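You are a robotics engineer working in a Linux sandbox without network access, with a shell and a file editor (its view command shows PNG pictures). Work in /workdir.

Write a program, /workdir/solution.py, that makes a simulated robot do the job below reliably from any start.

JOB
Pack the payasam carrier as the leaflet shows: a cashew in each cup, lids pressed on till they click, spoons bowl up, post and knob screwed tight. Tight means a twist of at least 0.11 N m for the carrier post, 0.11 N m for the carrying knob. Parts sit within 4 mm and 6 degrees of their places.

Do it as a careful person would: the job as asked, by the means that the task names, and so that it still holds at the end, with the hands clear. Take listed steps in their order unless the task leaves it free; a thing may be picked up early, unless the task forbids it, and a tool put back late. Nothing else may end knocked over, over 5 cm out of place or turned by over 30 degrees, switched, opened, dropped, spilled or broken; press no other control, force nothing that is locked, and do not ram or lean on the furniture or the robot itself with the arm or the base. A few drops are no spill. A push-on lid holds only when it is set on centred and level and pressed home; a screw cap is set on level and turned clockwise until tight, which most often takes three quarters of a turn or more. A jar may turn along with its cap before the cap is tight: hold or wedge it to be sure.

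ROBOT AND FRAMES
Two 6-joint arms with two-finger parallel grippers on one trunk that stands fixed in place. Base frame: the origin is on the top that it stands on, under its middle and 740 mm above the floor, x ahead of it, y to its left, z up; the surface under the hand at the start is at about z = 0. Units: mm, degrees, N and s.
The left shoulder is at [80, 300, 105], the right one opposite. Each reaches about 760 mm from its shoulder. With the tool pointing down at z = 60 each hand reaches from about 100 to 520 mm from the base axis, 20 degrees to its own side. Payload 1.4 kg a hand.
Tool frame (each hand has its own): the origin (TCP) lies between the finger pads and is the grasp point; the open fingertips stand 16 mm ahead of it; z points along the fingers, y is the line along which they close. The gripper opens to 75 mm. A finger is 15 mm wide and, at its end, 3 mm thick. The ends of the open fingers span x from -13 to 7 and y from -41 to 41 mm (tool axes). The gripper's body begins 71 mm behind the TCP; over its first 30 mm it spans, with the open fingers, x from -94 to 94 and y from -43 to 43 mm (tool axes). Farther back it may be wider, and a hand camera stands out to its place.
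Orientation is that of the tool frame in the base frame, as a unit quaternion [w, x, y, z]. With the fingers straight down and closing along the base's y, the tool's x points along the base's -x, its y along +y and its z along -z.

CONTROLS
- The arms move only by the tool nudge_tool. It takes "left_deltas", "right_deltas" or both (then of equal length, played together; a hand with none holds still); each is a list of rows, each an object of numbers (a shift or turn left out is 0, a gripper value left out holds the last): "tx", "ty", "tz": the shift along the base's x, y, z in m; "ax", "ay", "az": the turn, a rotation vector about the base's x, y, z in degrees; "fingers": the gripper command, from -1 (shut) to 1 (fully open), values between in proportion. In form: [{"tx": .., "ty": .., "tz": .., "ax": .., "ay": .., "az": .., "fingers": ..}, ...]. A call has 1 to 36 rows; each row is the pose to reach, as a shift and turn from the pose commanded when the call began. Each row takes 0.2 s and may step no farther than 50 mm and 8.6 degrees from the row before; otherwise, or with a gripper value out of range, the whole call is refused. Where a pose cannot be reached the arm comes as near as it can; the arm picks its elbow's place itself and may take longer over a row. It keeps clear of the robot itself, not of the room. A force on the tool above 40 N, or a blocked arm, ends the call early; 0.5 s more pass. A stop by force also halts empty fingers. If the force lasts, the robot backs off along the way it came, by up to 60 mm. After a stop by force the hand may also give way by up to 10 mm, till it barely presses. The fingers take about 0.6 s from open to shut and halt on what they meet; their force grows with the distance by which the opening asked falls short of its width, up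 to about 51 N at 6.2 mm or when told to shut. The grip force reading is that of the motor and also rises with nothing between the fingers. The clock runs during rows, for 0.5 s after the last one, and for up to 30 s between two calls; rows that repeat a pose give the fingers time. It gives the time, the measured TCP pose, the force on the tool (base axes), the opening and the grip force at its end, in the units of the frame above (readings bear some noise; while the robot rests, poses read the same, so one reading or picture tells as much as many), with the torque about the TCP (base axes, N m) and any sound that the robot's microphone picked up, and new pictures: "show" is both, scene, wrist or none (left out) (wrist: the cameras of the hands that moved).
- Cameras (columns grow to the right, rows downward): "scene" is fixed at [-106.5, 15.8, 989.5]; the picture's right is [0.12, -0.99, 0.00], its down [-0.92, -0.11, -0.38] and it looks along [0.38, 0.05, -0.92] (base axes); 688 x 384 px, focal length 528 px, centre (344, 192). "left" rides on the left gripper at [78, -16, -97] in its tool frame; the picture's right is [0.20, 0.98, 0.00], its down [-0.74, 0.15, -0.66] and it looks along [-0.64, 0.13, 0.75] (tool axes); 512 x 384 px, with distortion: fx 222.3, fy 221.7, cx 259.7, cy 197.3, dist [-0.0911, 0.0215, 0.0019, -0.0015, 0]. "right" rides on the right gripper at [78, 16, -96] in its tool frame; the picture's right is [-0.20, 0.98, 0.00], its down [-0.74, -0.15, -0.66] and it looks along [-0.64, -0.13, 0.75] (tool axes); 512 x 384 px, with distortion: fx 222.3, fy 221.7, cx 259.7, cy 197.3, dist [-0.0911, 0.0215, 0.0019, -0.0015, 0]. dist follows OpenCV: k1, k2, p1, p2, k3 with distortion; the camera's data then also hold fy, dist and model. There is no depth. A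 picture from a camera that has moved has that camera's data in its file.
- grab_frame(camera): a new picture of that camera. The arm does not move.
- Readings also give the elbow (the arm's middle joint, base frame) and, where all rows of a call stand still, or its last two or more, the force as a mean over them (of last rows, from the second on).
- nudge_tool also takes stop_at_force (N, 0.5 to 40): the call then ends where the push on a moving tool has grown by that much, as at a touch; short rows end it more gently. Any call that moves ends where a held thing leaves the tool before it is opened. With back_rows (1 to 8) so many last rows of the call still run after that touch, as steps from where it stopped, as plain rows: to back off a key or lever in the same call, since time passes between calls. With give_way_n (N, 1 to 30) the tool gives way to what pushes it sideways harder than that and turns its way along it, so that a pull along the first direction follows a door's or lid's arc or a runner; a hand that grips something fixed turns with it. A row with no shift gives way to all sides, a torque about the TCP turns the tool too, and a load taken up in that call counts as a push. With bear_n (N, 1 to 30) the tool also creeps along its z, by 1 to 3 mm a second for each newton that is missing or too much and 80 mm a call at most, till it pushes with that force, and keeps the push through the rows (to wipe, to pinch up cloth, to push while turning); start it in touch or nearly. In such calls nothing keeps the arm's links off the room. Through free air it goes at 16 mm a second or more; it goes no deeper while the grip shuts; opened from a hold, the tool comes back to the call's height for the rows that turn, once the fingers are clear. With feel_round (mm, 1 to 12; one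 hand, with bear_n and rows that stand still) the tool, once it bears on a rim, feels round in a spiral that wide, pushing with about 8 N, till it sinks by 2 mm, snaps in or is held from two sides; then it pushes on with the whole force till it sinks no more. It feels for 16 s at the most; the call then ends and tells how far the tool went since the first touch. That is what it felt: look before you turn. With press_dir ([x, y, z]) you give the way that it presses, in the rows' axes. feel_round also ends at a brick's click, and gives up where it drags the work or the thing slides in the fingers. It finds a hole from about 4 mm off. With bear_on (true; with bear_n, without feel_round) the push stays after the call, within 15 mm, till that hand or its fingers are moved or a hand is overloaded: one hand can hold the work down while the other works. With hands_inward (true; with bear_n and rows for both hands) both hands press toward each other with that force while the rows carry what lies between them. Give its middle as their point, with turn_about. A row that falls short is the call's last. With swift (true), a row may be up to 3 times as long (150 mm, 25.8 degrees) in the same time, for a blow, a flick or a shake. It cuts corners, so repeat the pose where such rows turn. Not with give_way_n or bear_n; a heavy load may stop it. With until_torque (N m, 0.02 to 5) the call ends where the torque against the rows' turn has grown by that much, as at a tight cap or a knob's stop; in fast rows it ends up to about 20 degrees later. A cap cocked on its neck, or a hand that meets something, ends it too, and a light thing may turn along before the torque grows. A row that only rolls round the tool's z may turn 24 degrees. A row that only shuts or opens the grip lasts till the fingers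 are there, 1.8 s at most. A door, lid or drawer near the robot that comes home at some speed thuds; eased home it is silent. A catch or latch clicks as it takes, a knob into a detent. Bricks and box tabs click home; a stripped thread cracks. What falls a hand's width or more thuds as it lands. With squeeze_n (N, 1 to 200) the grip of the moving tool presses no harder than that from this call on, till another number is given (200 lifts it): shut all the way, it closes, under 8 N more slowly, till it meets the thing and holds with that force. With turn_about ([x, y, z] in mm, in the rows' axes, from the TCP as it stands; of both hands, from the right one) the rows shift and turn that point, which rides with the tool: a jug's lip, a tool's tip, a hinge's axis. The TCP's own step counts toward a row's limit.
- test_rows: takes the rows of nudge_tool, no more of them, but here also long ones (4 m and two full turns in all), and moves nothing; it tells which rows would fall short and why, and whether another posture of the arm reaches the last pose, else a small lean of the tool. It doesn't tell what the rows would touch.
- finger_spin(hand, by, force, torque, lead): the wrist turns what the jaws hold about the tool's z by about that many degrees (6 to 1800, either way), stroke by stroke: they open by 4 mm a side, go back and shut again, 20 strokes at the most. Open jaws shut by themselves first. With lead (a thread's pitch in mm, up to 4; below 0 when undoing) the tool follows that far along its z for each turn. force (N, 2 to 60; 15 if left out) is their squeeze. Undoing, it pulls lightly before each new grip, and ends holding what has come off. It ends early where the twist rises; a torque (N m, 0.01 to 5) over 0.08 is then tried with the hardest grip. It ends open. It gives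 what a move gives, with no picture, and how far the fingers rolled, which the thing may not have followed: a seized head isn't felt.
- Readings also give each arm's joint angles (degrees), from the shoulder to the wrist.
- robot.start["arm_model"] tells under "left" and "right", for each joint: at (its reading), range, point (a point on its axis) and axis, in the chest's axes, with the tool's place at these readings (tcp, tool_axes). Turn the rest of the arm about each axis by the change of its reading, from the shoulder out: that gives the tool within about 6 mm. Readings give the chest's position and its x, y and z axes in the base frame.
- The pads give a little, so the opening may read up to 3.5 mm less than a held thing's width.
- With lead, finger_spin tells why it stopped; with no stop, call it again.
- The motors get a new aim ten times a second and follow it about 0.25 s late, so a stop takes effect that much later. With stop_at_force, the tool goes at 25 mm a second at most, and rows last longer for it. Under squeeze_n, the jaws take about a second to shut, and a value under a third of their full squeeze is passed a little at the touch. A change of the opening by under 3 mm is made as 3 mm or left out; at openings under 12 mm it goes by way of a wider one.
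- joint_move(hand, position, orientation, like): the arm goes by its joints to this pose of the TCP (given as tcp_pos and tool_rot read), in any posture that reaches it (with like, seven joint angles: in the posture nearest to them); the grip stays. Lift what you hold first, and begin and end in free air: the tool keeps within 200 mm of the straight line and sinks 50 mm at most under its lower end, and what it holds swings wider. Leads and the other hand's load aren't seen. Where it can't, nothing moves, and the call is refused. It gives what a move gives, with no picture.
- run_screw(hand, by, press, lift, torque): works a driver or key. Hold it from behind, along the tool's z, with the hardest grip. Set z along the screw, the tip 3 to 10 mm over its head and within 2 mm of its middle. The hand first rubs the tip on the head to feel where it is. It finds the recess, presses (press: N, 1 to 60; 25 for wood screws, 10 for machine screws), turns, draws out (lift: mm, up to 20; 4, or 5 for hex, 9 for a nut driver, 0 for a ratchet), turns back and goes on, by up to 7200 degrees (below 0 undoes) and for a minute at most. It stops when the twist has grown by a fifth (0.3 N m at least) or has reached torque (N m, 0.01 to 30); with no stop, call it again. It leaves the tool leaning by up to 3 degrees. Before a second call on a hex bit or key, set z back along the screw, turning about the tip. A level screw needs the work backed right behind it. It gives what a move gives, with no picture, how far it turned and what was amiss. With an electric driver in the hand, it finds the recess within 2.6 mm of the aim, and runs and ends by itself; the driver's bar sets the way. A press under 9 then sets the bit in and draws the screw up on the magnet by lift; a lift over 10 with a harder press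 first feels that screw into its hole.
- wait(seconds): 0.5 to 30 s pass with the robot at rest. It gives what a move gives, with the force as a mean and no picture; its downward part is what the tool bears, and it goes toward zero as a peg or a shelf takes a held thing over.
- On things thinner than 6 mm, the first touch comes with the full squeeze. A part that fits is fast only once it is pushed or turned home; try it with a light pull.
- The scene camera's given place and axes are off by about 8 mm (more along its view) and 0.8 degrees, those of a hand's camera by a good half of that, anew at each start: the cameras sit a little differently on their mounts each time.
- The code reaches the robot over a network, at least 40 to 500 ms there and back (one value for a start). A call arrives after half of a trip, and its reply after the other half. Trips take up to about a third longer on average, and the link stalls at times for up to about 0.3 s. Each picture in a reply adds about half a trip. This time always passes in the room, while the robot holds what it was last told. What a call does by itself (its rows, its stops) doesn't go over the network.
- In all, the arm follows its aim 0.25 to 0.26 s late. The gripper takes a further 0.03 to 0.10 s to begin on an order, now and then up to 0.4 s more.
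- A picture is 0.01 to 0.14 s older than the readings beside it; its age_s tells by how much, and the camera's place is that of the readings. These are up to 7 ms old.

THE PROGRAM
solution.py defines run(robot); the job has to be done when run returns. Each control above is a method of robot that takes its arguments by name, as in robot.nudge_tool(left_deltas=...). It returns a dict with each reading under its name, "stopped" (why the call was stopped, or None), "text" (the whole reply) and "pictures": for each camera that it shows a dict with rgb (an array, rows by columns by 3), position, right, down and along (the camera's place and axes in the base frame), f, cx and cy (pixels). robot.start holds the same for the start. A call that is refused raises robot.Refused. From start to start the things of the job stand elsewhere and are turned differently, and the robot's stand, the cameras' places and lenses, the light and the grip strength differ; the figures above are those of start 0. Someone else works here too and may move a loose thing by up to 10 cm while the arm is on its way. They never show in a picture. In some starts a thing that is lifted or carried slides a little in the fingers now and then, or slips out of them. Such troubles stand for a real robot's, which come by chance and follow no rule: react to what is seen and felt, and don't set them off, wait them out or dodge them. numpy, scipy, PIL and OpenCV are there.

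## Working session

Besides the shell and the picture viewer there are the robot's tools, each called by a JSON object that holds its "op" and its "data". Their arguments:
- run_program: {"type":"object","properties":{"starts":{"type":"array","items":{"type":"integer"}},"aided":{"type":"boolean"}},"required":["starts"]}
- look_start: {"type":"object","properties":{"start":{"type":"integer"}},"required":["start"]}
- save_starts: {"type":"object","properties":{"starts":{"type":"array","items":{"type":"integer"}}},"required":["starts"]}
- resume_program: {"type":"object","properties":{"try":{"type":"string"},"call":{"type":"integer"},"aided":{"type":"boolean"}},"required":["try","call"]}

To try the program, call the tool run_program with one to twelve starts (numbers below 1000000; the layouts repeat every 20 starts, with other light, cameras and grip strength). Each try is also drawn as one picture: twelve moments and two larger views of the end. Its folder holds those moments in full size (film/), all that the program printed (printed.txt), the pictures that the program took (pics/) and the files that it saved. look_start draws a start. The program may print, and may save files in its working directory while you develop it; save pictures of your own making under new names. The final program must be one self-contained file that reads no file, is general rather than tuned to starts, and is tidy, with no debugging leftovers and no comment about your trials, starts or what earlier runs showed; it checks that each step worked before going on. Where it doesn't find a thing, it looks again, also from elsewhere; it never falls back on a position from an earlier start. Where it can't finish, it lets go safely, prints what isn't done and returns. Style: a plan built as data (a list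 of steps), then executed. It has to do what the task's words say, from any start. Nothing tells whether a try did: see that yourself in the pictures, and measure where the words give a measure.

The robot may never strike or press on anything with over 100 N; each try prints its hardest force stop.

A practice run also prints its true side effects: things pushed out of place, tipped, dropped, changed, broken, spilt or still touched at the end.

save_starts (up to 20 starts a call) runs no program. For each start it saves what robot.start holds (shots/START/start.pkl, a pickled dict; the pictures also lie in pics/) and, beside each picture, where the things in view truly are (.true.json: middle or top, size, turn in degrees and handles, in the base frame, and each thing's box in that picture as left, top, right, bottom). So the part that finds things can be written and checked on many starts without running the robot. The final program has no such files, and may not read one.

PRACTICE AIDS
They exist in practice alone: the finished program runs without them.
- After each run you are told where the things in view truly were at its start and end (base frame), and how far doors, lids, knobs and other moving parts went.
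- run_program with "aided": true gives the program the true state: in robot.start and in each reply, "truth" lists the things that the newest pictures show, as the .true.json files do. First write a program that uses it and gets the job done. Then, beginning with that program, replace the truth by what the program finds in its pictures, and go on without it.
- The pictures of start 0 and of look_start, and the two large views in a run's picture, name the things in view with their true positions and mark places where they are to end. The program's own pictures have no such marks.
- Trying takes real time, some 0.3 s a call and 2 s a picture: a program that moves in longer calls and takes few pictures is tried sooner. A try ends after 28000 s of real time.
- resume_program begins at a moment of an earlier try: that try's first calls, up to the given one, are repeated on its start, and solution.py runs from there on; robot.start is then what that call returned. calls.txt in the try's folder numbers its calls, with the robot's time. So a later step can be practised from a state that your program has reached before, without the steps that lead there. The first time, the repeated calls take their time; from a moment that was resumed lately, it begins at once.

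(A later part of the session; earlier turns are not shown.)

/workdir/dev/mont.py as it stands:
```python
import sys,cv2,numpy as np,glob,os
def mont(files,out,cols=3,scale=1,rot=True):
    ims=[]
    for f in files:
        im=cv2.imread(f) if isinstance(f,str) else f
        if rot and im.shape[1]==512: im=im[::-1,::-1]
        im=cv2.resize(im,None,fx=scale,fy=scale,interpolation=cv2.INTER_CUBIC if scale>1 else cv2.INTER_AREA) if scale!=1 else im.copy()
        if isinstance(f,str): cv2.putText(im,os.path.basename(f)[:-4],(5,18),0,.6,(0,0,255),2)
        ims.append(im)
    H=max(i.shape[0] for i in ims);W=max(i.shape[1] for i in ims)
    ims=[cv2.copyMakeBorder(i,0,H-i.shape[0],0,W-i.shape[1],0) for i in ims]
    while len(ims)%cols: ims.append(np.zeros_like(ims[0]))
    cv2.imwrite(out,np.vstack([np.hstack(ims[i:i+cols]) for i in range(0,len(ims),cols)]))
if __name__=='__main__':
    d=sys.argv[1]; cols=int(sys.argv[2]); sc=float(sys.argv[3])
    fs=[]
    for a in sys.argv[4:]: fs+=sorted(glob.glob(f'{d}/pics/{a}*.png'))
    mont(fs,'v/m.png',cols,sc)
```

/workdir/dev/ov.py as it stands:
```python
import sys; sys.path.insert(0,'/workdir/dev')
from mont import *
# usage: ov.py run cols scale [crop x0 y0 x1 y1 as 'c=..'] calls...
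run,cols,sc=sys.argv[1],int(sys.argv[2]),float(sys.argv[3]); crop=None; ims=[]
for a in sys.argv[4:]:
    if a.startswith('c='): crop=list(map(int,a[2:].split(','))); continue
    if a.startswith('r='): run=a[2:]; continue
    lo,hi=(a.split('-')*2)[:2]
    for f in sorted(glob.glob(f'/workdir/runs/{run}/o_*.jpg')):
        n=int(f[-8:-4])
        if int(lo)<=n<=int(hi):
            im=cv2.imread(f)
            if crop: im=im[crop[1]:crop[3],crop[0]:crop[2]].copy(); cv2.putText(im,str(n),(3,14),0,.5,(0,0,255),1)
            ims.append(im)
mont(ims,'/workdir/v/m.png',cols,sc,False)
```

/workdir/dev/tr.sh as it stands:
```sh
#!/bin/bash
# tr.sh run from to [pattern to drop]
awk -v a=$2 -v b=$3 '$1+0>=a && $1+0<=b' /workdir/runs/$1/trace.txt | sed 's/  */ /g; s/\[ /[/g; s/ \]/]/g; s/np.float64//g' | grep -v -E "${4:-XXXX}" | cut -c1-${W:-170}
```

```bash
cd /workdir; cat src/c_arm.py; cat src/z_dev.py; cat dev/x9.py
```

```text
# -------------------------------------------------------------------- arms

JOINTS = [0, 1, 3, 4, 5, 6]
FRICTION_LAG = np.array([0.22, 0.5, 0.45, 0.28, 0.35, 0.35])
STICKING_LAG = np.array([0.5, 1.0, 0.9, 0.7, 0.8, 0.8])
WOBBLE = np.array([0.07, 0.08, 0.08, 0.15, 0.15, 0.15])
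HAND_BONES = [(-46, -45, -85), (-46, 45, -85), (70, 0, -97), (-20, 0, -85), (0, 0, 0)]


class Chain:
    """An arm's nominal kinematics, for many postures at once."""

    def __init__(self, model, chest):
        self.zero = np.array(model['at'])[JOINTS]
        self.low, self.high = np.array(model['range'])[JOINTS].T + [[0, 0, 20, 0, 0, 0], [0] * 6]
        self.axes = unit(np.array(model['axis'])[JOINTS])
        self.points = np.array(model['point'])[JOINTS] + chest
        self.tool = frame(np.array(model['tcp']) + chest,
                          Rotation.from_matrix(np.transpose(model['tool_axes'])).as_matrix())

    def links(self, joints):
        """The tool's pose, and each joint's axis with a point on it."""
        pose, axes, points = frame(np.zeros(joints.shape[:-1] + (3,))), [], []
        for j, (axis, point) in enumerate(zip(self.axes, self.points)):
            axes.append(pose[..., :3, :3] @ axis)
            points.append(pose[..., :3, :3] @ point + pose[..., :3, 3])
            a, skew = (joints[..., j, None, None] - self.zero[j]) * RAD, np.cross(np.eye(3), axis)
            rotation = np.eye(3) + np.sin(a) * skew + (1 - np.cos(a)) * (skew @ skew)
            pose = pose @ frame(point - rotation @ point, rotation)
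        return pose @ self.tool, np.stack(axes, -2), np.stack(points, -2)

    def forward(self, joints):
        """The tool's pose, and its twist for one degree of each joint."""
        pose, axes, points = self.links(joints)
        moves = np.concatenate([np.cross(axes, pose[..., None, :3, 3] - points) * RAD, axes], -1)
        return pose, moves.swapaxes(-1, -2)

    def bones(self, joints):
        """For each of some postures, points along the forearm, the wrist and the hand."""
        pose, _, points = self.links(joints)
        ends = np.concatenate([points[:, 2:], apply(pose, HAND_BONES)], 1)
        return np.concatenate(np.linspace(ends[:, :-1], ends[:, 1:], 6), 1)

    def inverse(self, goals):
        """Elbow-up postures for these tool poses, and whether each one gets there."""
        heading = bearing(goals[:, :3, 3] - self.points[0])
        joints = np.tile([0, 15, 90, 65, 90, 0.], (len(goals), 1))
        joints[:, 0] = heading * self.axes[0, 2]
        joints[:, 5] = wrapped(bearing(goals[:, :3, 1]) - 90 - heading) * np.sign(self.axes[5, 2])
        scale = np.array([1, 1, 1, 3.5, 3.5, 3.5])
        for _ in range(20):
            pose, moves = self.forward(joints)
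            error, moves = between(pose, goals) * scale, moves * scale[:, None]
            if abs(error).max() < 0.02:
                break
            back = moves.transpose(0, 2, 1)
            joints = joints + np.clip(solve(back @ moves + 0.01 * np.eye(6), back @ error[..., None])[..., 0], -15, 15)
        return joints, norm(error, axis=1) < 1


class Arm:
    """One arm: its readings, an estimate of how they err, and moves that allow for friction.

    A joint truly stands off its reading by a fixed offset, a sag under gravity,
    the play in its gears and a wobble that changes as it moves.
    """

    def __init__(self, robot, name, belief):
        self.robot, self.name, self.belief = robot, name, belief
        self.side = 1 if name == 'left' else -1
        self.chain = Chain(robot.start['arm_model'][name], np.array(robot.start['chest position']))
        self.errors = np.array([[0] * 6, [0, 1, 0.3, 1, 0, 0], [0.14, 0.04, 0.04, 0.04, 0.06, 0.08], [0] * 6])
        self.shift, self.slack, self.lag = np.zeros(3), np.zeros(6), np.zeros(6)
        self.joints, self.held = np.array(robot.start[name + '_joint angles'])[JOINTS], None
        self.clicked, self.hindered, self.team = False, False, [self]
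        belief.enrol(self, spread(0.8, 0.8, 0.8, 3.5, 3.5, 4, 0, 0.5, 0.4, 0.6, 0.6, 0, *[0.07] * 6, *WOBBLE, 12, 12, 12))
        self.read(robot.start)
        belief.update(self.motion(self.place())[:3], np.eye(3) / 25, (self.reading[:3, 3] - self.place()) / 25)
        mirror = np.diag([1., -self.side, 1, 1])
        self.camera = Body(belief, None, mirror @ CAMERA_MOUNT @ np.diag([-self.side, 1, 1, 1]),
                           spread(3.5, 2.5, 4.5, 0.3, 0.3, 0.3), self)

    def read(self, reply):
        w, x, y, z = reply[self.name + '_tool_rot']
        self.reading = frame(reply[self.name + '_tcp_pos'], Rotation.from_quat([x, y, z, w]).as_matrix())
        joints = np.array(reply[self.name + '_joint angles'])[JOINTS]
        pose, moves = self.chain.forward(joints)
        joints = joints + solve(moves.T @ moves + spread(*[2] * 6), moves.T @ between(pose, self.reading))
        moved, self.joints = joints - self.joints, joints
        self.width, self.force = reply[self.name + '_grip_width'], np.array(reply[self.name + '_ft_force'])
        self.torque = np.array(reply[self.name + '_ft_torque'])
        self.clicked = self.clicked or any(sound in str(reply.get('heard')) for sound in ('snap', 'click'))
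        self.slack = np.clip(self.slack + moved / 0.15, -1, 1)
        self.lag = self.lag - moved
        kept = np.exp(-abs(moved) / 6 - norm(moved) / 30)
        wobble = np.arange(18, 24) + self.slot.start
        self.errors[3] *= kept
        self.belief.cov[wobble] *= kept[:, None]
        self.belief.cov[:, wobble] *= kept
        self.belief.cov[wobble, wobble] += (1 - kept ** 2) * WOBBLE ** 2
        self.known = None

    def correct(self, change):
        self.errors, self.shift = self.errors + change[:24].reshape(4, 6), self.shift + change[24:]
        self.known = None

    def factors(self, joints):
        """What the offset, sag, play and wobble of each joint are multiplied by."""
        pose, moves = self.chain.forward(joints)
        sink = 120 * np.cross(moves[..., 3:, :], pose[..., :3, 2:3], axis=-2)[..., 2, :] - moves[..., 2, :] / RAD
        return np.stack(np.broadcast_arrays(1, sink / 300, -self.slack, 1), -2)

    def truly(self, joints):
        pose, moves = self.chain.forward(joints + (self.factors(joints) * self.errors).sum(-2))
        return frame(self.shift) @ pose, moves

    def pose(self):
        self.known = self.known or self.truly(self.joints)
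        return self.known[0]

    def place(self):
        return self.pose()[:3, 3]

    def motion(self, point):
        moves = lever(point - self.place()) @ self.known[1]
        rows = np.zeros((6, len(self.belief.cov)))
        rows[:, self.slot] = np.hstack([moves * f for f in self.factors(self.joints)] + [np.eye(6, 3)])
        return rows

    def heading(self, point):
        return bearing(point - self.chain.points[0])

    def postures(self, goals):
        """Joint readings at which the tool truly has these poses, and their distance from the limits."""
        joints, solved = self.chain.inverse(frame(-self.shift) @ goals.reshape(-1, 4, 4))
        joints = joints - (self.factors(joints) * self.errors).sum(-2)
        margin = np.minimum(joints - self.chain.low, self.chain.high - joints).min(1)
        return joints, np.where(solved, margin, -99)

    def reaching(self, goals, roughly=False):
        """Postures for these poses, the tool leant outward or inward as far as it takes to get there."""
        goals = goals.reshape(-1, 4, 4)
        axes = spin(self.heading(goals[:, :3, 3])) @ [0, -1, 0]
        tilts = np.r_[0:50:2.5, -2.5:-35:-2.5]
        leant = np.array([frame(goals[:, :3, 3], turn(axes * t) @ goals[:, :3, :3]) for t in tilts])
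        joints, margin = self.postures(leant)
        fits = margin.reshape(len(tilts), -1) > 1.5
        if not (roughly or fits.any(0).all()):
            raise Trouble(f'a place is out of the {self.name} arm\'s reach')
        joints = joints.reshape(len(tilts), -1, 6)[fits.argmax(0), np.arange(len(goals))]
        return np.clip(joints, self.chain.low + 1.5, self.chain.high - 1.5)

    def finger_edges(self):
        return [(np.array(edge) + [0, s * self.width / 2, 0]) * [1, -self.side, 1]
                for s, edge in zip((1, -1), FINGER_EDGES)]

    def drive(self, path, pace=30, opening=None, pressing=False, **options):
        """Runs through postures, this many mm a row, and returns the last reply."""
        postures, lag, commands = [self.joints], self.lag, []
        for goal in np.reshape(path, (-1, 6)):
            gap = between(*self.chain.forward(np.array([postures[-1], goal]))[0])
            count = int(max(norm(gap[:3]) / pace, norm(gap[3:]) / 5.5)) + 1
            way = np.sign(goal - postures[-1]) * (abs(goal - postures[-1]) > 0.06)
            ahead = np.clip(way * lag, FRICTION_LAG, STICKING_LAG if count == 1 else FRICTION_LAG)
            lag = np.where(way, way * ahead, np.clip(lag, -STICKING_LAG, STICKING_LAG))
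            postures += list(np.linspace(postures[-1], goal, count + 1)[1:])
            commands += [posture + lag for posture in postures[-count:]]
        reply = self.command(commands, opening, **options)
        if reply['stopped'] and not options:
            raise Trouble(f'the {self.name} arm was stopped: {reply["stopped"]}')
        if not pressing:
            self.lag = np.clip(self.lag, -STICKING_LAG, STICKING_LAG)
        return reply

    def rows(self, aims, opening=None):
        """Joint aims as the rows of a call, counted from the first of them."""
        fingers = {} if opening is None else {'fingers': float(np.clip(2 * opening / FULL_OPENING - 1, -1, 1))}
        poses = self.chain.forward(np.array(aims))[0]
        twists = between(poses[0], poses[1:]) * [0.001, 0.001, 0.001, 1, 1, 1]
        return {self.name + '_deltas':
                [dict(zip(('tx', 'ty', 'tz', 'ax', 'ay', 'az'), map(float, t)), **fingers) for t in twists]}

    def command(self, commands, opening=None, **options):
        """Sends joint aims, with as many between them as the rows' limits ask for."""
        aims = [self.joints + self.lag]
        for aim in commands:
            gap = between(*self.chain.forward(np.array([aims[-1], aim]))[0])
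            aims += list(np.linspace(aims[-1], aim, int(max(norm(gap[:3]) / 45, norm(gap[3:]) / 8)) + 2)[1:])
        for first in range(0, len(aims) - 1, 36):
            batch = aims[first:first + 37]
            reply = self.robot.nudge_tool(**self.rows(batch, opening), **options)
            self.lag = batch[-1] - self.joints
            for arm in self.team:
                arm.read(reply)
            self.hindered = 'other arm' in reply['text']
            if reply['stopped'] or 'bear_n' in options:
                self.lag = np.zeros(6)
            if reply['stopped']:
                break
        return reply

    def allows(self, goal, opening):
        """Whether the robot, which keeps its hands off its own body, lets the tool come down to this pose."""
        outward = (goal[:3, 3] - self.chain.points[0]) * [1, 1, 0]
        if norm(outward) > 190:
            return True
        if abs(self.width - opening) > 4:
            self.grip(opening)
        shifts = np.outer((100, 0, -2), unit(outward)) + np.outer((70, 40, -6), UP)
        aims = [self.joints + self.lag, *self.reaching(frame(shifts) @ goal, roughly=True)]
        return 'robot\'s body' not in self.robot.test_rows(**self.rows(aims))['text']

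    def grip(self, opening, **options):
        return self.command([self.joints + self.lag], opening, **options)

    def rise(self, height):
        """Goes straight up, however far below the tool its aim has been pressing."""
        start = self.pose()
        for _ in range(6):
            left = start[2, 3] + height - self.place()[2]
            if left < 4:
                break
            self.drive(self.reaching(raised(start, height - np.linspace(left, 0, int(left / 12) + 2)[1:]), True), 10)

    def descend(self, goal):
        """Goes down to a pose, or until the fingertips rest just short of it."""
        for _ in range(3):
            self.drive(self.reaching(goal), 4)
            short = (apply(self.pose(), TIP) - apply(goal, TIP))[2]
            if short < 1.2:
                return
        if short > 4:
            raise Trouble(f'something is under the {self.name} hand\'s fingers')

    def settle(self, goal, tolerance, point=(0, 0, 0), pace=12):
        """Homes in on a nearby pose until a point of the tool is this close to its place."""
        balked = 0
        for attempt in range(8):
            error = between(self.pose(), goal)
            error[:3] = apply(goal, point) - apply(self.pose(), point)
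            aside = norm(error[:2])
            level = abs(error[2]) < max(1.2, tolerance) and norm(error[3:]) < max(1.1, tolerance)
            if level and aside < tolerance + 0.08 * attempt:
                break
            if level and aside < 3:
                moves = lever(apply(self.pose(), point) - self.place()) @ self.known[1]
                joints = self.joints.copy()
                joints[[0, 3]] += solve(moves[:2, [0, 3]], error[:2])
                joints = joints if joints[3] < self.chain.high[3] - 1 else self.reaching(goal)
            else:
                joints = self.reaching(goal)
            before = apply(self.pose(), point)
            self.drive(joints, pace)
            gain = (apply(self.pose(), point) - before) @ unit(error[:3])
            balked = balked + 1 if norm(error[:3]) > 3.5 and gain < 0.25 * norm(error[:3]) else 0
            if balked == 2:
                raise Trouble(f'something is in the {self.name} hand\'s way')


import pickle as _pk, time as _tm, traceback as _tb, io as _io
class _Rec:
    def __init__(s, robot):
        s._r, s.log, s.start, s.Refused, s.base = robot, [], robot.start, robot.Refused, 0
    def __getattr__(s, name):
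        if name.startswith('_'): raise AttributeError(name)
        f = getattr(s._r, name)
        def call(**kw):
            rep = f(**kw); keep = dict(rep)
            if rep.get('pictures'):
                keep['pictures'] = {c: {**p, 'rgb': None} for c, p in rep['pictures'].items()}
            s.log.append((name, kw, keep))
            odd = [l for l in rep['text'].split('\n') if l and not l.startswith(('left_', 'right_', 'left joints', 'right joints', 'time', 'chest', 'pic', 'truth'))]
            key = ' '.join(odd)[:60]; same = key == getattr(s, '_key', None) and 'reach' in key; s._key = key
            if name not in ('grab_frame', 'test_rows') and (rep['stopped'] or odd) and not same: say('  !', ' | '.join(odd)[:300], [k for k in rep if 'sound' in k or 'heard' in k])
            return rep
        return call
_KINDS = {k.name: k for k in list(globals().values()) if isinstance(k, Kind)}
_CLS = {k: v for k, v in globals().items() if isinstance(v, type) and v.__module__ == __name__}
def say(*a):
    with open('trace.txt', 'a') as f: print(REC.base + len(REC.log), *a, file=f)
def _dump(obj, name):
    class P(_pk.Pickler):
        def persistent_id(s, o):
            if isinstance(o, Kind): return 'K' + o.name
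            if isinstance(o, _Rec): return 'R'
            if isinstance(o, Step): return 'S%d' % PLAN.index(o)
            if isinstance(o, type) and _CLS.get(o.__name__) is o: return 'C' + o.__name__
    with open(name, 'wb') as f: P(f).dump(obj)
def _load(name):
    class U(_pk.Unpickler):
        def persistent_load(s, p): return REC if p == 'R' else PLAN[int(p[1:])] if p[0] == 'S' else (_KINDS if p[0] == 'K' else _CLS)[p[1:]]
    return U(open(name, 'rb')).load()
def ckpt(job, name=''):
    n = REC.base + len(REC.log); _dump(job, f'ck_{n}.pkl'); say('CKPT', name)
def resume(run, n):
    REC.base = n; job = _load(f'/workdir/runs/{run}/ck_{n}.pkl')
    for k, v in dict(done=list(job.packed), tried=[], undo=None).items(): job.__dict__.setdefault(k, v)
    return job
def truth(name, near):
    for n, kw, r in REC.log[::-1]:
        if n == 'grab_frame' and r.get('truth'):
            c = [t for t in r['truth'] if name in t['name']]
            if c:
                t = min(c, key=lambda t: norm(np.array(t['centre']) - near)); return t['centre'], t['tilt'], t['yaw']
            return
_NAMES = dict(cup='payasam cup', lid='cup lid', post='carrier post', knob='knob', washer='washer', plate='keeper', spoon='spoon', cashew='cashew')
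_CAR = [None]
def _err(room, b):
    c = truth('carrier base', 0); _CAR[0] = c = c or _CAR[0]
    t = truth(_NAMES[b.kind.name], b.middle())
    if not (t and c and room.carrier): return ''
    e = b.middle() - room.carrier.middle() - (np.array(t[0]) - c[0])
    return f'ERR{e.round(0)} {t[1]}/{lean(b.pose()):.0f}' if norm(e) < 40 else ''
def _true(job, step):
    b = job.packed.get(step); c = truth('carrier base', 0) or _CAR[0]
    t = b and truth(_NAMES[b.kind.name], b.middle())
    if t and c:
        at = np.array(step.at, float) + (step.on.at if step.on else 0)
        d = np.array(t[0]) - apply(frame(np.array(c[0]) * [1, 1, 0], spin(wrapped(c[2], 90))), at)
        say('TRUE', b.kind.name, d[:2].round(1), t[0][2], 'tilt', t[1], 'yaw', round(wrapped(t[2] - c[2], 90)))
def finish(job):
    for step in PLAN:
        if step not in job.done and not job.attempt(step): break
    job.leave(); print('done', len(job.done))
_attempt = Job.attempt
def _attempt2(self, step):
    if not self.done and not self.packed: ckpt(self, 'survey')
    say('STEP', PLAN.index(step), step.text); r = _attempt(self, step); _true(self, step); ckpt(self, f'after {PLAN.index(step)} {r}'); return r
Job.attempt = _attempt2
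def _draw(room, shot, s=1.5):
    im = cv2.resize(np.clip((shot.image / 20) ** 2 - 8, 0, 255).astype(np.uint8)[:, :, ::-1], None, fx=s, fy=s, interpolation=cv2.INTER_CUBIC); tx = []
    for b, f in shot.fits.items():
        P = outline(shot, b.kind.shape, b.pose(), room.screens(shot, b), 4)[0]
        if not len(P) or not f: continue
        U = shot.project(P)
        for u, v in U: cv2.circle(im, (int((u + .5) * s * 16 - 8), int((v + .5) * s * 16 - 8)), 7, (0, 255, 0) if f.support > b.kind.clear else (0, 0, 255), -1, cv2.LINE_AA, 4)
    im = im[::-1, ::-1].copy(); n = REC.base + len(REC.log)
    cv2.putText(im, str(n), (5, 20), 0, .7, (0, 0, 255), 2); cv2.imwrite(f'o_{n:04d}.jpg', im, [1, 88])
_look = Room.look
def _look2(self, arm, doubts=None):
    before = {b: b.local.copy() for b in self.bodies}; p0 = arm.place()
    shot = _look(self, arm, doubts); _draw(self, shot)
    say('  look', arm.name[0], (arm.place() - p0).round(1), *[f'{b.kind.name}:{f.support:.2f}/{f.share:.1f}' + (f'>{between(before[b], b.local).round(1)}' if norm(between(before[b], b.local)) > 1 else '') for b, f in shot.fits.items() if f and (b in (doubts or {}) or b is arm.held or b is self.carrier or f.support < b.kind.clear and f.share > .5 or norm(between(before[b], b.local)) > 3)], *[_err(self, a.held) for a in self.arms if a.held])
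    return shot
Room.look = _look2
_settle = Arm.settle
def _settle2(self, goal, tolerance, point=(0, 0, 0), *a, **k):
    n = len(REC.log); e0 = apply(self.pose(), point) - apply(goal, point); r = _settle(self, goal, tolerance, point, *a, **k)
    say('  settle', len(REC.log) - n, e0.round(1), '->', (apply(self.pose(), point) - apply(goal, point)).round(1), between(goal, self.pose())[3:].round(1)); return r
Arm.settle = _settle2
_run = run
def run(robot):
    np.set_printoptions(suppress=True, linewidth=200)
    rec, t0, c0 = _Rec(robot), _tm.time(), _tm.process_time()
    globals()['REC'] = rec
    try: globals().get('experiment', _run)(rec)
    except Exception: say(_tb.format_exc()); print(_tb.format_exc()[-600:])
    _pk.dump((dict(robot.start), rec.log), open('log.pkl', 'wb'))
    print('real', round(_tm.time() - t0), 'cpu', round(_tm.process_time() - c0))
_CANDS = [('035_start23', 735, 15), ('035_start25', 647, 15), ('035_start20', 766, 15), ('035_start21', 741, 15)]
def experiment(robot):
    def gap(c):
        try: j = resume(*c[:2])
        except FileNotFoundError: return 999
        return sum(norm(a.reading[:3, 3] - robot.start[a.name + '_tcp_pos']) for a in j.arms)
    c = min(_CANDS, key=gap); print(c, gap(c))
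    job = resume(*c[:2]); globals()["ATTEMPTS"] = 5
    for step in PLAN[:c[2]]:
        if step not in job.done and not job.attempt(step): break
    job.leave(); print('done', len(job.done))
```

```bash
cd /workdir; ls runs | tail -20; grep CKPT runs/039_start48/trace.txt | tail -6; W=230 dev/tr.sh 039_start48 941 1200 'drop|settle'
```

```text
030_start16
031_start16
032_start16
033_start17
034_start9
035_start20
035_start21
035_start23
035_start24
035_start25
035_start39
036_start39
037_start23
038_start25
039_start42
039_start46
039_start47
039_start48
039_start50
039_start51
768 CKPT after 14 True
941 CKPT after 15 True
985 CKPT after 16 True
1031 CKPT after 17 True
1219 CKPT after 18 True
2597 CKPT after 19 False
941 look l [0. -0.1 0.6] carrier:0.37/0.3 knob:0.37/1.0
941 placed [0.1 -0.6 -6.8] 0.3 0.37
941 CKPT after 15 True
941 STEP 16 spoon in tube 1
941 ROUTE spoon [414. -40. 4.] [391. 120. 7.] 1.8 left 25.0 1 0.0 [-0. -0. 0.] direct
943 look l [-0.7 -0.4 -1.3] carrier:0.46/0.1>[-1.1 -0.5 -0. -0. 0.1 -0.1] spoon:0.38/0.6 spoon:0.11/0.8 spoon:0.16/0.6 stand:0.19/1.0 stand:0.26/1.0 stand:0.19/0.9
946 look l [-0.6 0.2 -1.6] carrier:0.46/0.1 spoon:0.51/0.6>[0.9 -0.1 -0.1 0. -0. -4.3] spoon:0.10/0.8 spoon:0.18/0.5 stand:0.19/1.0 stand:0.23/1.0 stand:0.14/1.0
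950 look l [-0.5 -0.3 -0.2] carrier:0.54/0.1 spoon:0.15/0.8 stand:0.26/1.0
958 look l [-0.4 -0.1 -1.8] carrier:0.47/0.1 spoon:0.49/0.8>[7. 0.6 -3. -0.5 5.1 0.3] spoon:0.05/0.8 spoon:0.11/0.7 stand:0.21/1.0 ERR[0. 1. -3.] 5/4
958 width 20.0
960 look l [-0.7 0. -0.5] carrier:0.32/0.0 spoon:0.58/0.8 ERR[0. 0. -2.] 1/0
961 helper [151] 121
962 look l [-0.3 -0.2 -0.1] carrier:0.37/0.0 spoon:0.63/0.8 ERR[-0. 0. -1.] 1/1
963 look r [-0.1 0. 1.1] carrier:0.46/0.5 spoon:0.50/0.8 ERR[0. 0. -1.] 1/1
966 look l [-0.2 0.2 -0.5] carrier:0.62/0.0 spoon:0.61/0.7>[-0.7 -0. 0.5 -0.1 -0.6 -0.3] ERR[1. 0. -2.] 0/0
967 look r [0. 0. 0.] carrier:0.45/0.5 spoon:0.43/0.6 ERR[1. 1. -2.] 0/0
968 first [-0.4 0.4 26.6] 0.2 [-1.4 1.3 -0.3]
969 look l [-0.4 -0.4 0.2] carrier:0.54/0.0 spoon:0.62/0.4>[-2.1 0.3 1.3 -0.2 -1.7 0.1] knob:0.21/0.7 ERR[1. 1. -2.] 0/2
970 look r [0. 0. -0.] carrier:0.45/0.5 spoon:0.35/0.5>[1.8 -0.3 -1.4 0.1 1.5 -0.2] ERR[0. 1. -2.] 0/0
970 seen [-0.7 -0.2 27.] 0.1
972 slid [3.9 -0.1 2.8] 1.2 [0.8 -1.3 2.9]
974 down [5.8 0.2 0.2] [2.6 0. 87.7] [3. -3.3 5.9]
980 canted [7.8 0.2 0.3] [4.2 0.3 87.8] [-2.2 -1.7 5.5]
984 look l [-0.5 0.1 -0.4] spoon:0.45/0.6
985 look r [-0. 0.1 0.1] carrier:0.45/0.5 spoon:0.29/0.5
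985 placed [2.8 0. -0.] [3.3 0.2] 0.5 0.45
985 TRUE spoon [3. 0.] 59.0 tilt 1 yaw 0
985 CKPT after 16 True
985 STEP 17 spoon in tube 2
985 LOST spoon [411. -136. 4.]
988 look r [0.1 0.3 0.8] carrier:0.73/0.0
990 look r [0.3 0.7 0.7] carrier:0.47/0.3
992 look r [-0.7 0.8 0.] carrier:0.19/0.3 stand:0.14/1.0 stand:0.20/1.0
992 NOTICED spoon [414. -140. 4.] 0.2 0.55
992 ROUTE spoon [407. -90. 4.] [312. 198. 7.] 5.4 left 40.0 -2 0.0 [-0. -0. 0.] direct
995 look l [0.1 0.2 -0.9] carrier:0.67/0.0 spoon:0.37/0.7 spoon:0.56/0.7>[-1.7 -0.9 0.1 -0.8 2.5 -0.2]
1002 look l [-0.3 -1.3 -0.9] carrier:0.76/0.0 spoon:0.41/0.7 stand:0.20/1.0
1004 look l [-0.6 0.3 -0.2] carrier:0.70/0.0
1008 look l [0.1 0.2 0.9] spoon:0.41/0.8>[1.3 0.4 -1. -0.2 1.3 0.4] carrier:0.69/0.0 ERR[-1. 0. -2.] 7/6
1008 width 20.0
1010 look l [-0.8 -0.2 -0.8] carrier:0.44/0.1 spoon:0.41/0.8 ERR[-2. 0. -2.] 1/0
1011 helper [153] 129
1012 look l [0.1 -0.1 0.] carrier:0.46/0.1 spoon:0.44/0.8>[0.4 -0.2 -0.8 -0. 1. -0.3] ERR[-1. 0. -1.] 1/1
1013 look r [-0.4 0. 1.4] carrier:0.40/0.4 spoon:0.33/0.6>[-0.5 0.2 1.2 0.1 0.4 0.1] ERR[0. 0. -2.] 1/2
1016 look l [-0.3 0.3 0.3] carrier:0.51/0.1 spoon:0.41/0.8 ERR[-1. 0. -2.] 1/1
1017 look r [-0.1 -0. 0.1] carrier:0.40/0.4 spoon:0.29/0.4 ERR[0. 1. -2.] 1/1
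1018 first [0.1 -0.3 30.1] 0.3 [-0.1 -1.1 2.9]
1019 look l [-0.7 -0.2 -0.3] carrier:0.49/0.1 spoon:0.47/0.8>[2.1 -0.3 -2.2 -0.1 2.2 -0.5] ERR[-1. 0. -1.] 1/2
1020 look r [-0. -0. 0.] carrier:0.40/0.4 spoon:0.14/0.2 ERR[-1. 0. -1.] 1/2
1020 seen [-3.9 -0.9 30.1] 2.1
1023 slid [4.5 -0.5 2.8] 1.5 [-0.5 2.1 0.3]
1025 down [5.4 -0.8 0.6] [2.5 -0.9 88.1] [-1.9 1.7 4.2]
1026 canted [7.6 -0.6 0.9] [4.2 -0.5 88.4] [-2.1 0.4 2.2]
1030 look l [-0.3 0. -0.1] carrier:0.47/0.1 spoon:0.37/0.7
1031 look r [-0.3 -0. 0.] carrier:0.40/0.4 spoon:0.29/0.4
1031 placed [2.7 -0.2 0.] [4.5 0.1] 1.3 0.37
1031 TRUE spoon [3. 0.] 59.0 tilt 2 yaw 0
1031 CKPT after 17 True
1031 STEP 18 spoon in tube 3
1031 ROUTE spoon [412. -187. 4.] [235. 120. 7.] 4.5 right 35.0 1 0.0 [-0. 0. 0.] direct
1034 look r [1.4 1.3 0.3] spoon:0.29/0.7
1037 look r [1. 0.2 0.8] spoon:0.29/0.7
1042 look r [1.2 0.1 1.1] stand:0.16/0.5
1051 look r [0.9 -0.1 0.7] spoon:0.57/0.8>[4.5 -2.8 -3.1 1. 3.7 -1.9] ERR[0. 1. -2.] 7/6
1051 width 20.0
1053 look r [-0.3 -0.6 -1.7] carrier:0.41/0.3 spoon:0.42/0.8 knob:0.13/0.6 ERR[-2. -0. -1.] 3/3
1054 look r [-0.1 0.1 0.1] carrier:0.37/0.3 spoon:0.43/0.8 knob:0.11/0.6 ERR[-2. -0. -2.] 2/3
1060 look r [-0.4 -0.6 -1.4] carrier:0.41/0.4 spoon:0.53/0.8 knob:0.13/0.6 ERR[-2. 0. -0.] 1/1
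1061 first [1.5 0.7 29.5] 0.4 [-0.6 7. 3.3]
1062 look r [0.3 -0.5 -0.3] carrier:0.40/0.4 spoon:0.43/0.8 knob:0.09/0.6 ERR[-1. -0. -0.] 1/1
1062 seen [2.5 -0.1 29.2] 0.7
1071 slid [4.8 0.9 4.8] 1.8 [-0.3 2. 1.1]
1073 down [4.6 1. 1.] [1.8 0.4 88.6] [-0.9 5.3 3.5]
1077 canted [6.6 0.7 1.3] [4.9 -0.5 88.9] [-1.9 -2.6 -1.8]
1081 look r [0.2 -0.6 -0.9] carrier:0.37/0.2 spoon:0.43/0.7>[0.9 -0.2 0. 0.4 2.5 -0.2]
1081 placed [3.4 -0.2 0.] [6.9 -1.] 2.5 0.43
1083 look r [-0.4 -0.6 0.1] carrier:0.41/0.4 spoon:0.31/0.7>[-3.4 0. 0. 1.1 3.4 2.4]
1083 placed [0. -0.1 0.] [8.7 -2.3] 6.0 0.31
1085 look r [0.1 -0.8 -1.3] carrier:0.37/0.4 spoon:0.38/0.7>[-0.3 1.1 -0. -0.9 0.5 -3.1]
1085 placed [-0.3 1. -0.] [9.1 -0.3] 6.4 0.38
1087 look r [-0.2 -0.7 0.5] carrier:0.40/0.5 spoon:0.53/0.7
1087 placed [-0.8 0.9 0.] [8.8 -0.5] 6.6 0.53
1087 TROUBLE the spoon does not sit right
1089 ROUTE spoon [234. 121. 7.] [235. 120. 7.] 1.2 left 10.0 0 0.0 [-0. 0. 0.] direct
1092 look l [-0.2 0. 0.1] carrier:0.44/0.4 spoon:0.20/0.8
1092 TROUBLE the spoon is not where it was
1094 LOST spoon [234. 121. 7.]
1096 look l [-0.5 -0.6 -0.3] carrier:0.41/0.5 spoon:0.15/0.7
1098 look l [0.2 -0.1 -0.3] carrier:0.39/0.5
1100 look l [0.1 0.1 -0.] carrier:0.47/0.4
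1100 ROUTE spoon [409. -140. 4.] [235. 120. 7.] 4.6 right 35.0 1 0.0 [-0. -0. 0.] direct
1103 look r [0.9 0.4 0.4] spoon:0.57/0.7
1106 look r [0.5 -0.1 0.3] spoon:0.59/0.7
1111 look r [0.6 0.5 1.]
1116 look r [0.6 0.1 1.2] spoon:0.61/0.8>[1. 2. -0.6 -0.6 0.7 1.6] ERR[1. 1. -2.] 5/5
1116 width 20.0
1118 look r [-1.5 0.2 -0.9] carrier:0.38/0.3 spoon:0.33/0.8 knob:0.12/0.7 ERR[1. -0. -0.] 1/2
1119 look r [-0.1 0.1 -0.2] carrier:0.39/0.3 spoon:0.34/0.8 knob:0.13/0.7 ERR[1. -0. -0.] 1/2
1123 look r [0.8 -0.9 -0.6] carrier:0.41/0.4 spoon:0.31/0.8 knob:0.09/0.6 ERR[-0. -0. -1.] 1/1
1130 first [-0.5 -0.6 27.4] 0.2 [-0.5 -3. -2.9]
1131 look r [-0.2 -0.4 -0.7] carrier:0.41/0.4 spoon:0.20/0.7 knob:0.09/0.5 ERR[-1. 0. -1.] 1/0
1131 seen [-0.8 -1.2 26.6] 0.3
1135 TROUBLE something is in the right hand's way
1142 look r [0.3 -0.6 -0.3] carrier:0.42/0.1 spoon:0.59/0.8>[-1.6 0.7 1.4 -0.1 -1.5 0.6] ERR[3. -1. -2.] 2/1
1143 helper [179] 118
1144 look r [-0. 0. -0.2] carrier:0.33/0.1 spoon:0.62/0.8>[4.4 1.2 -3.1 -0.1 3.6 1.1] ERR[2. -1. -2.] 2/3
1145 look l [-0.2 0. -0.6] carrier:0.43/0.3 spoon:0.37/0.4 ERR[1. -1. -2.] 2/2
1150 look r [0.1 -0.3 0.7] carrier:0.37/0.1 spoon:0.56/0.8>[0.7 0.2 -0.7 0.1 0.8 0.3] ERR[1. -1. -1.] 0/1
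1151 look l [0. 0. -0.] carrier:0.41/0.3 spoon:0.39/0.2 ERR[1. -1. -1.] 0/1
1160 first [0.3 -0.2 26.7] 0.1 [0.9 -1.9 -1.9]
1161 look r [0.4 -0.7 -0.8] carrier:0.48/0.1 spoon:0.55/0.8 ERR[1. -1. -2.] 0/0
1162 look l [0. -0.1 0.1] carrier:0.39/0.3 ERR[1. -1. -2.] 0/0
1162 seen [0.7 -1. 26.1] 0.2
1167 slid [4.8 0. 3.3] 1.7 [-1.1 -4.5 -3.9]
1169 down [5.3 0.2 0.4] [1.9 -0.2 87.9] [1.4 5.5 5.2]
1174 canted [7.6 0.1 -0.1] [4.1 -0.7 87.4] [-3.3 2.2 3.5]
1178 look r [0.4 -0.3 0.4] carrier:0.39/0.1 spoon:0.47/0.7>[0.1 -0.4 -0. 0. 1.8 -0.1]
1179 look l [-0.1 -0.1 0.1] carrier:0.39/0.3
1179 ROUTE spoon [315. 42. 7.] [235. 120. 7.] 1.1 left 10.0 -3 0.0 [-0. 0. 0.] direct
1182 look l [-0.3 0. 0.5] carrier:0.34/0.4 spoon:0.27/0.8
1184 look l [-0.3 0.1 -0.2] carrier:0.36/0.4 spoon:0.30/0.8 lid:0.30/0.5
1187 look l [-0.3 0. -0.] carrier:0.36/0.4
1191 look l [-0. 0.3 0.2] carrier:0.36/0.4 spoon:0.62/0.8>[-0.2 -1.1 1.3 0.6 -1.3 -0.7] lid:0.26/0.6 ERR[2. 0. -2.] 1/1
1191 width 20.0
1193 look l [-0.2 0. -0.1] carrier:0.45/0.4 spoon:0.23/0.8 ERR[2. 1. -3.] 0/0
1194 helper [150] 136
1195 look l [0.1 0.1 0.] carrier:0.42/0.4 spoon:0.21/0.8 ERR[1. 0. -3.] 0/0
1196 look r [-0.8 -0.4 -1.1] carrier:0.45/0.5 spoon:0.42/0.8>[-0.6 -0. -1. -0. -0.2 -0.3] ERR[2. -0. -2.] 0/1
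1200 look l [0.2 0.3 -0.1] carrier:0.45/0.4 spoon:0.28/0.8>[-1.9 0.1 0.2 -0.1 -1.4 0.2] ERR[2. 0. -1.] 0/2
```

```bash
cd /workdir; python3 dev/ov.py 039_start48 3 0.8 1062 1081 1083 1085 1087 1092 1096 1098 1100
```

```text
(no output)
```

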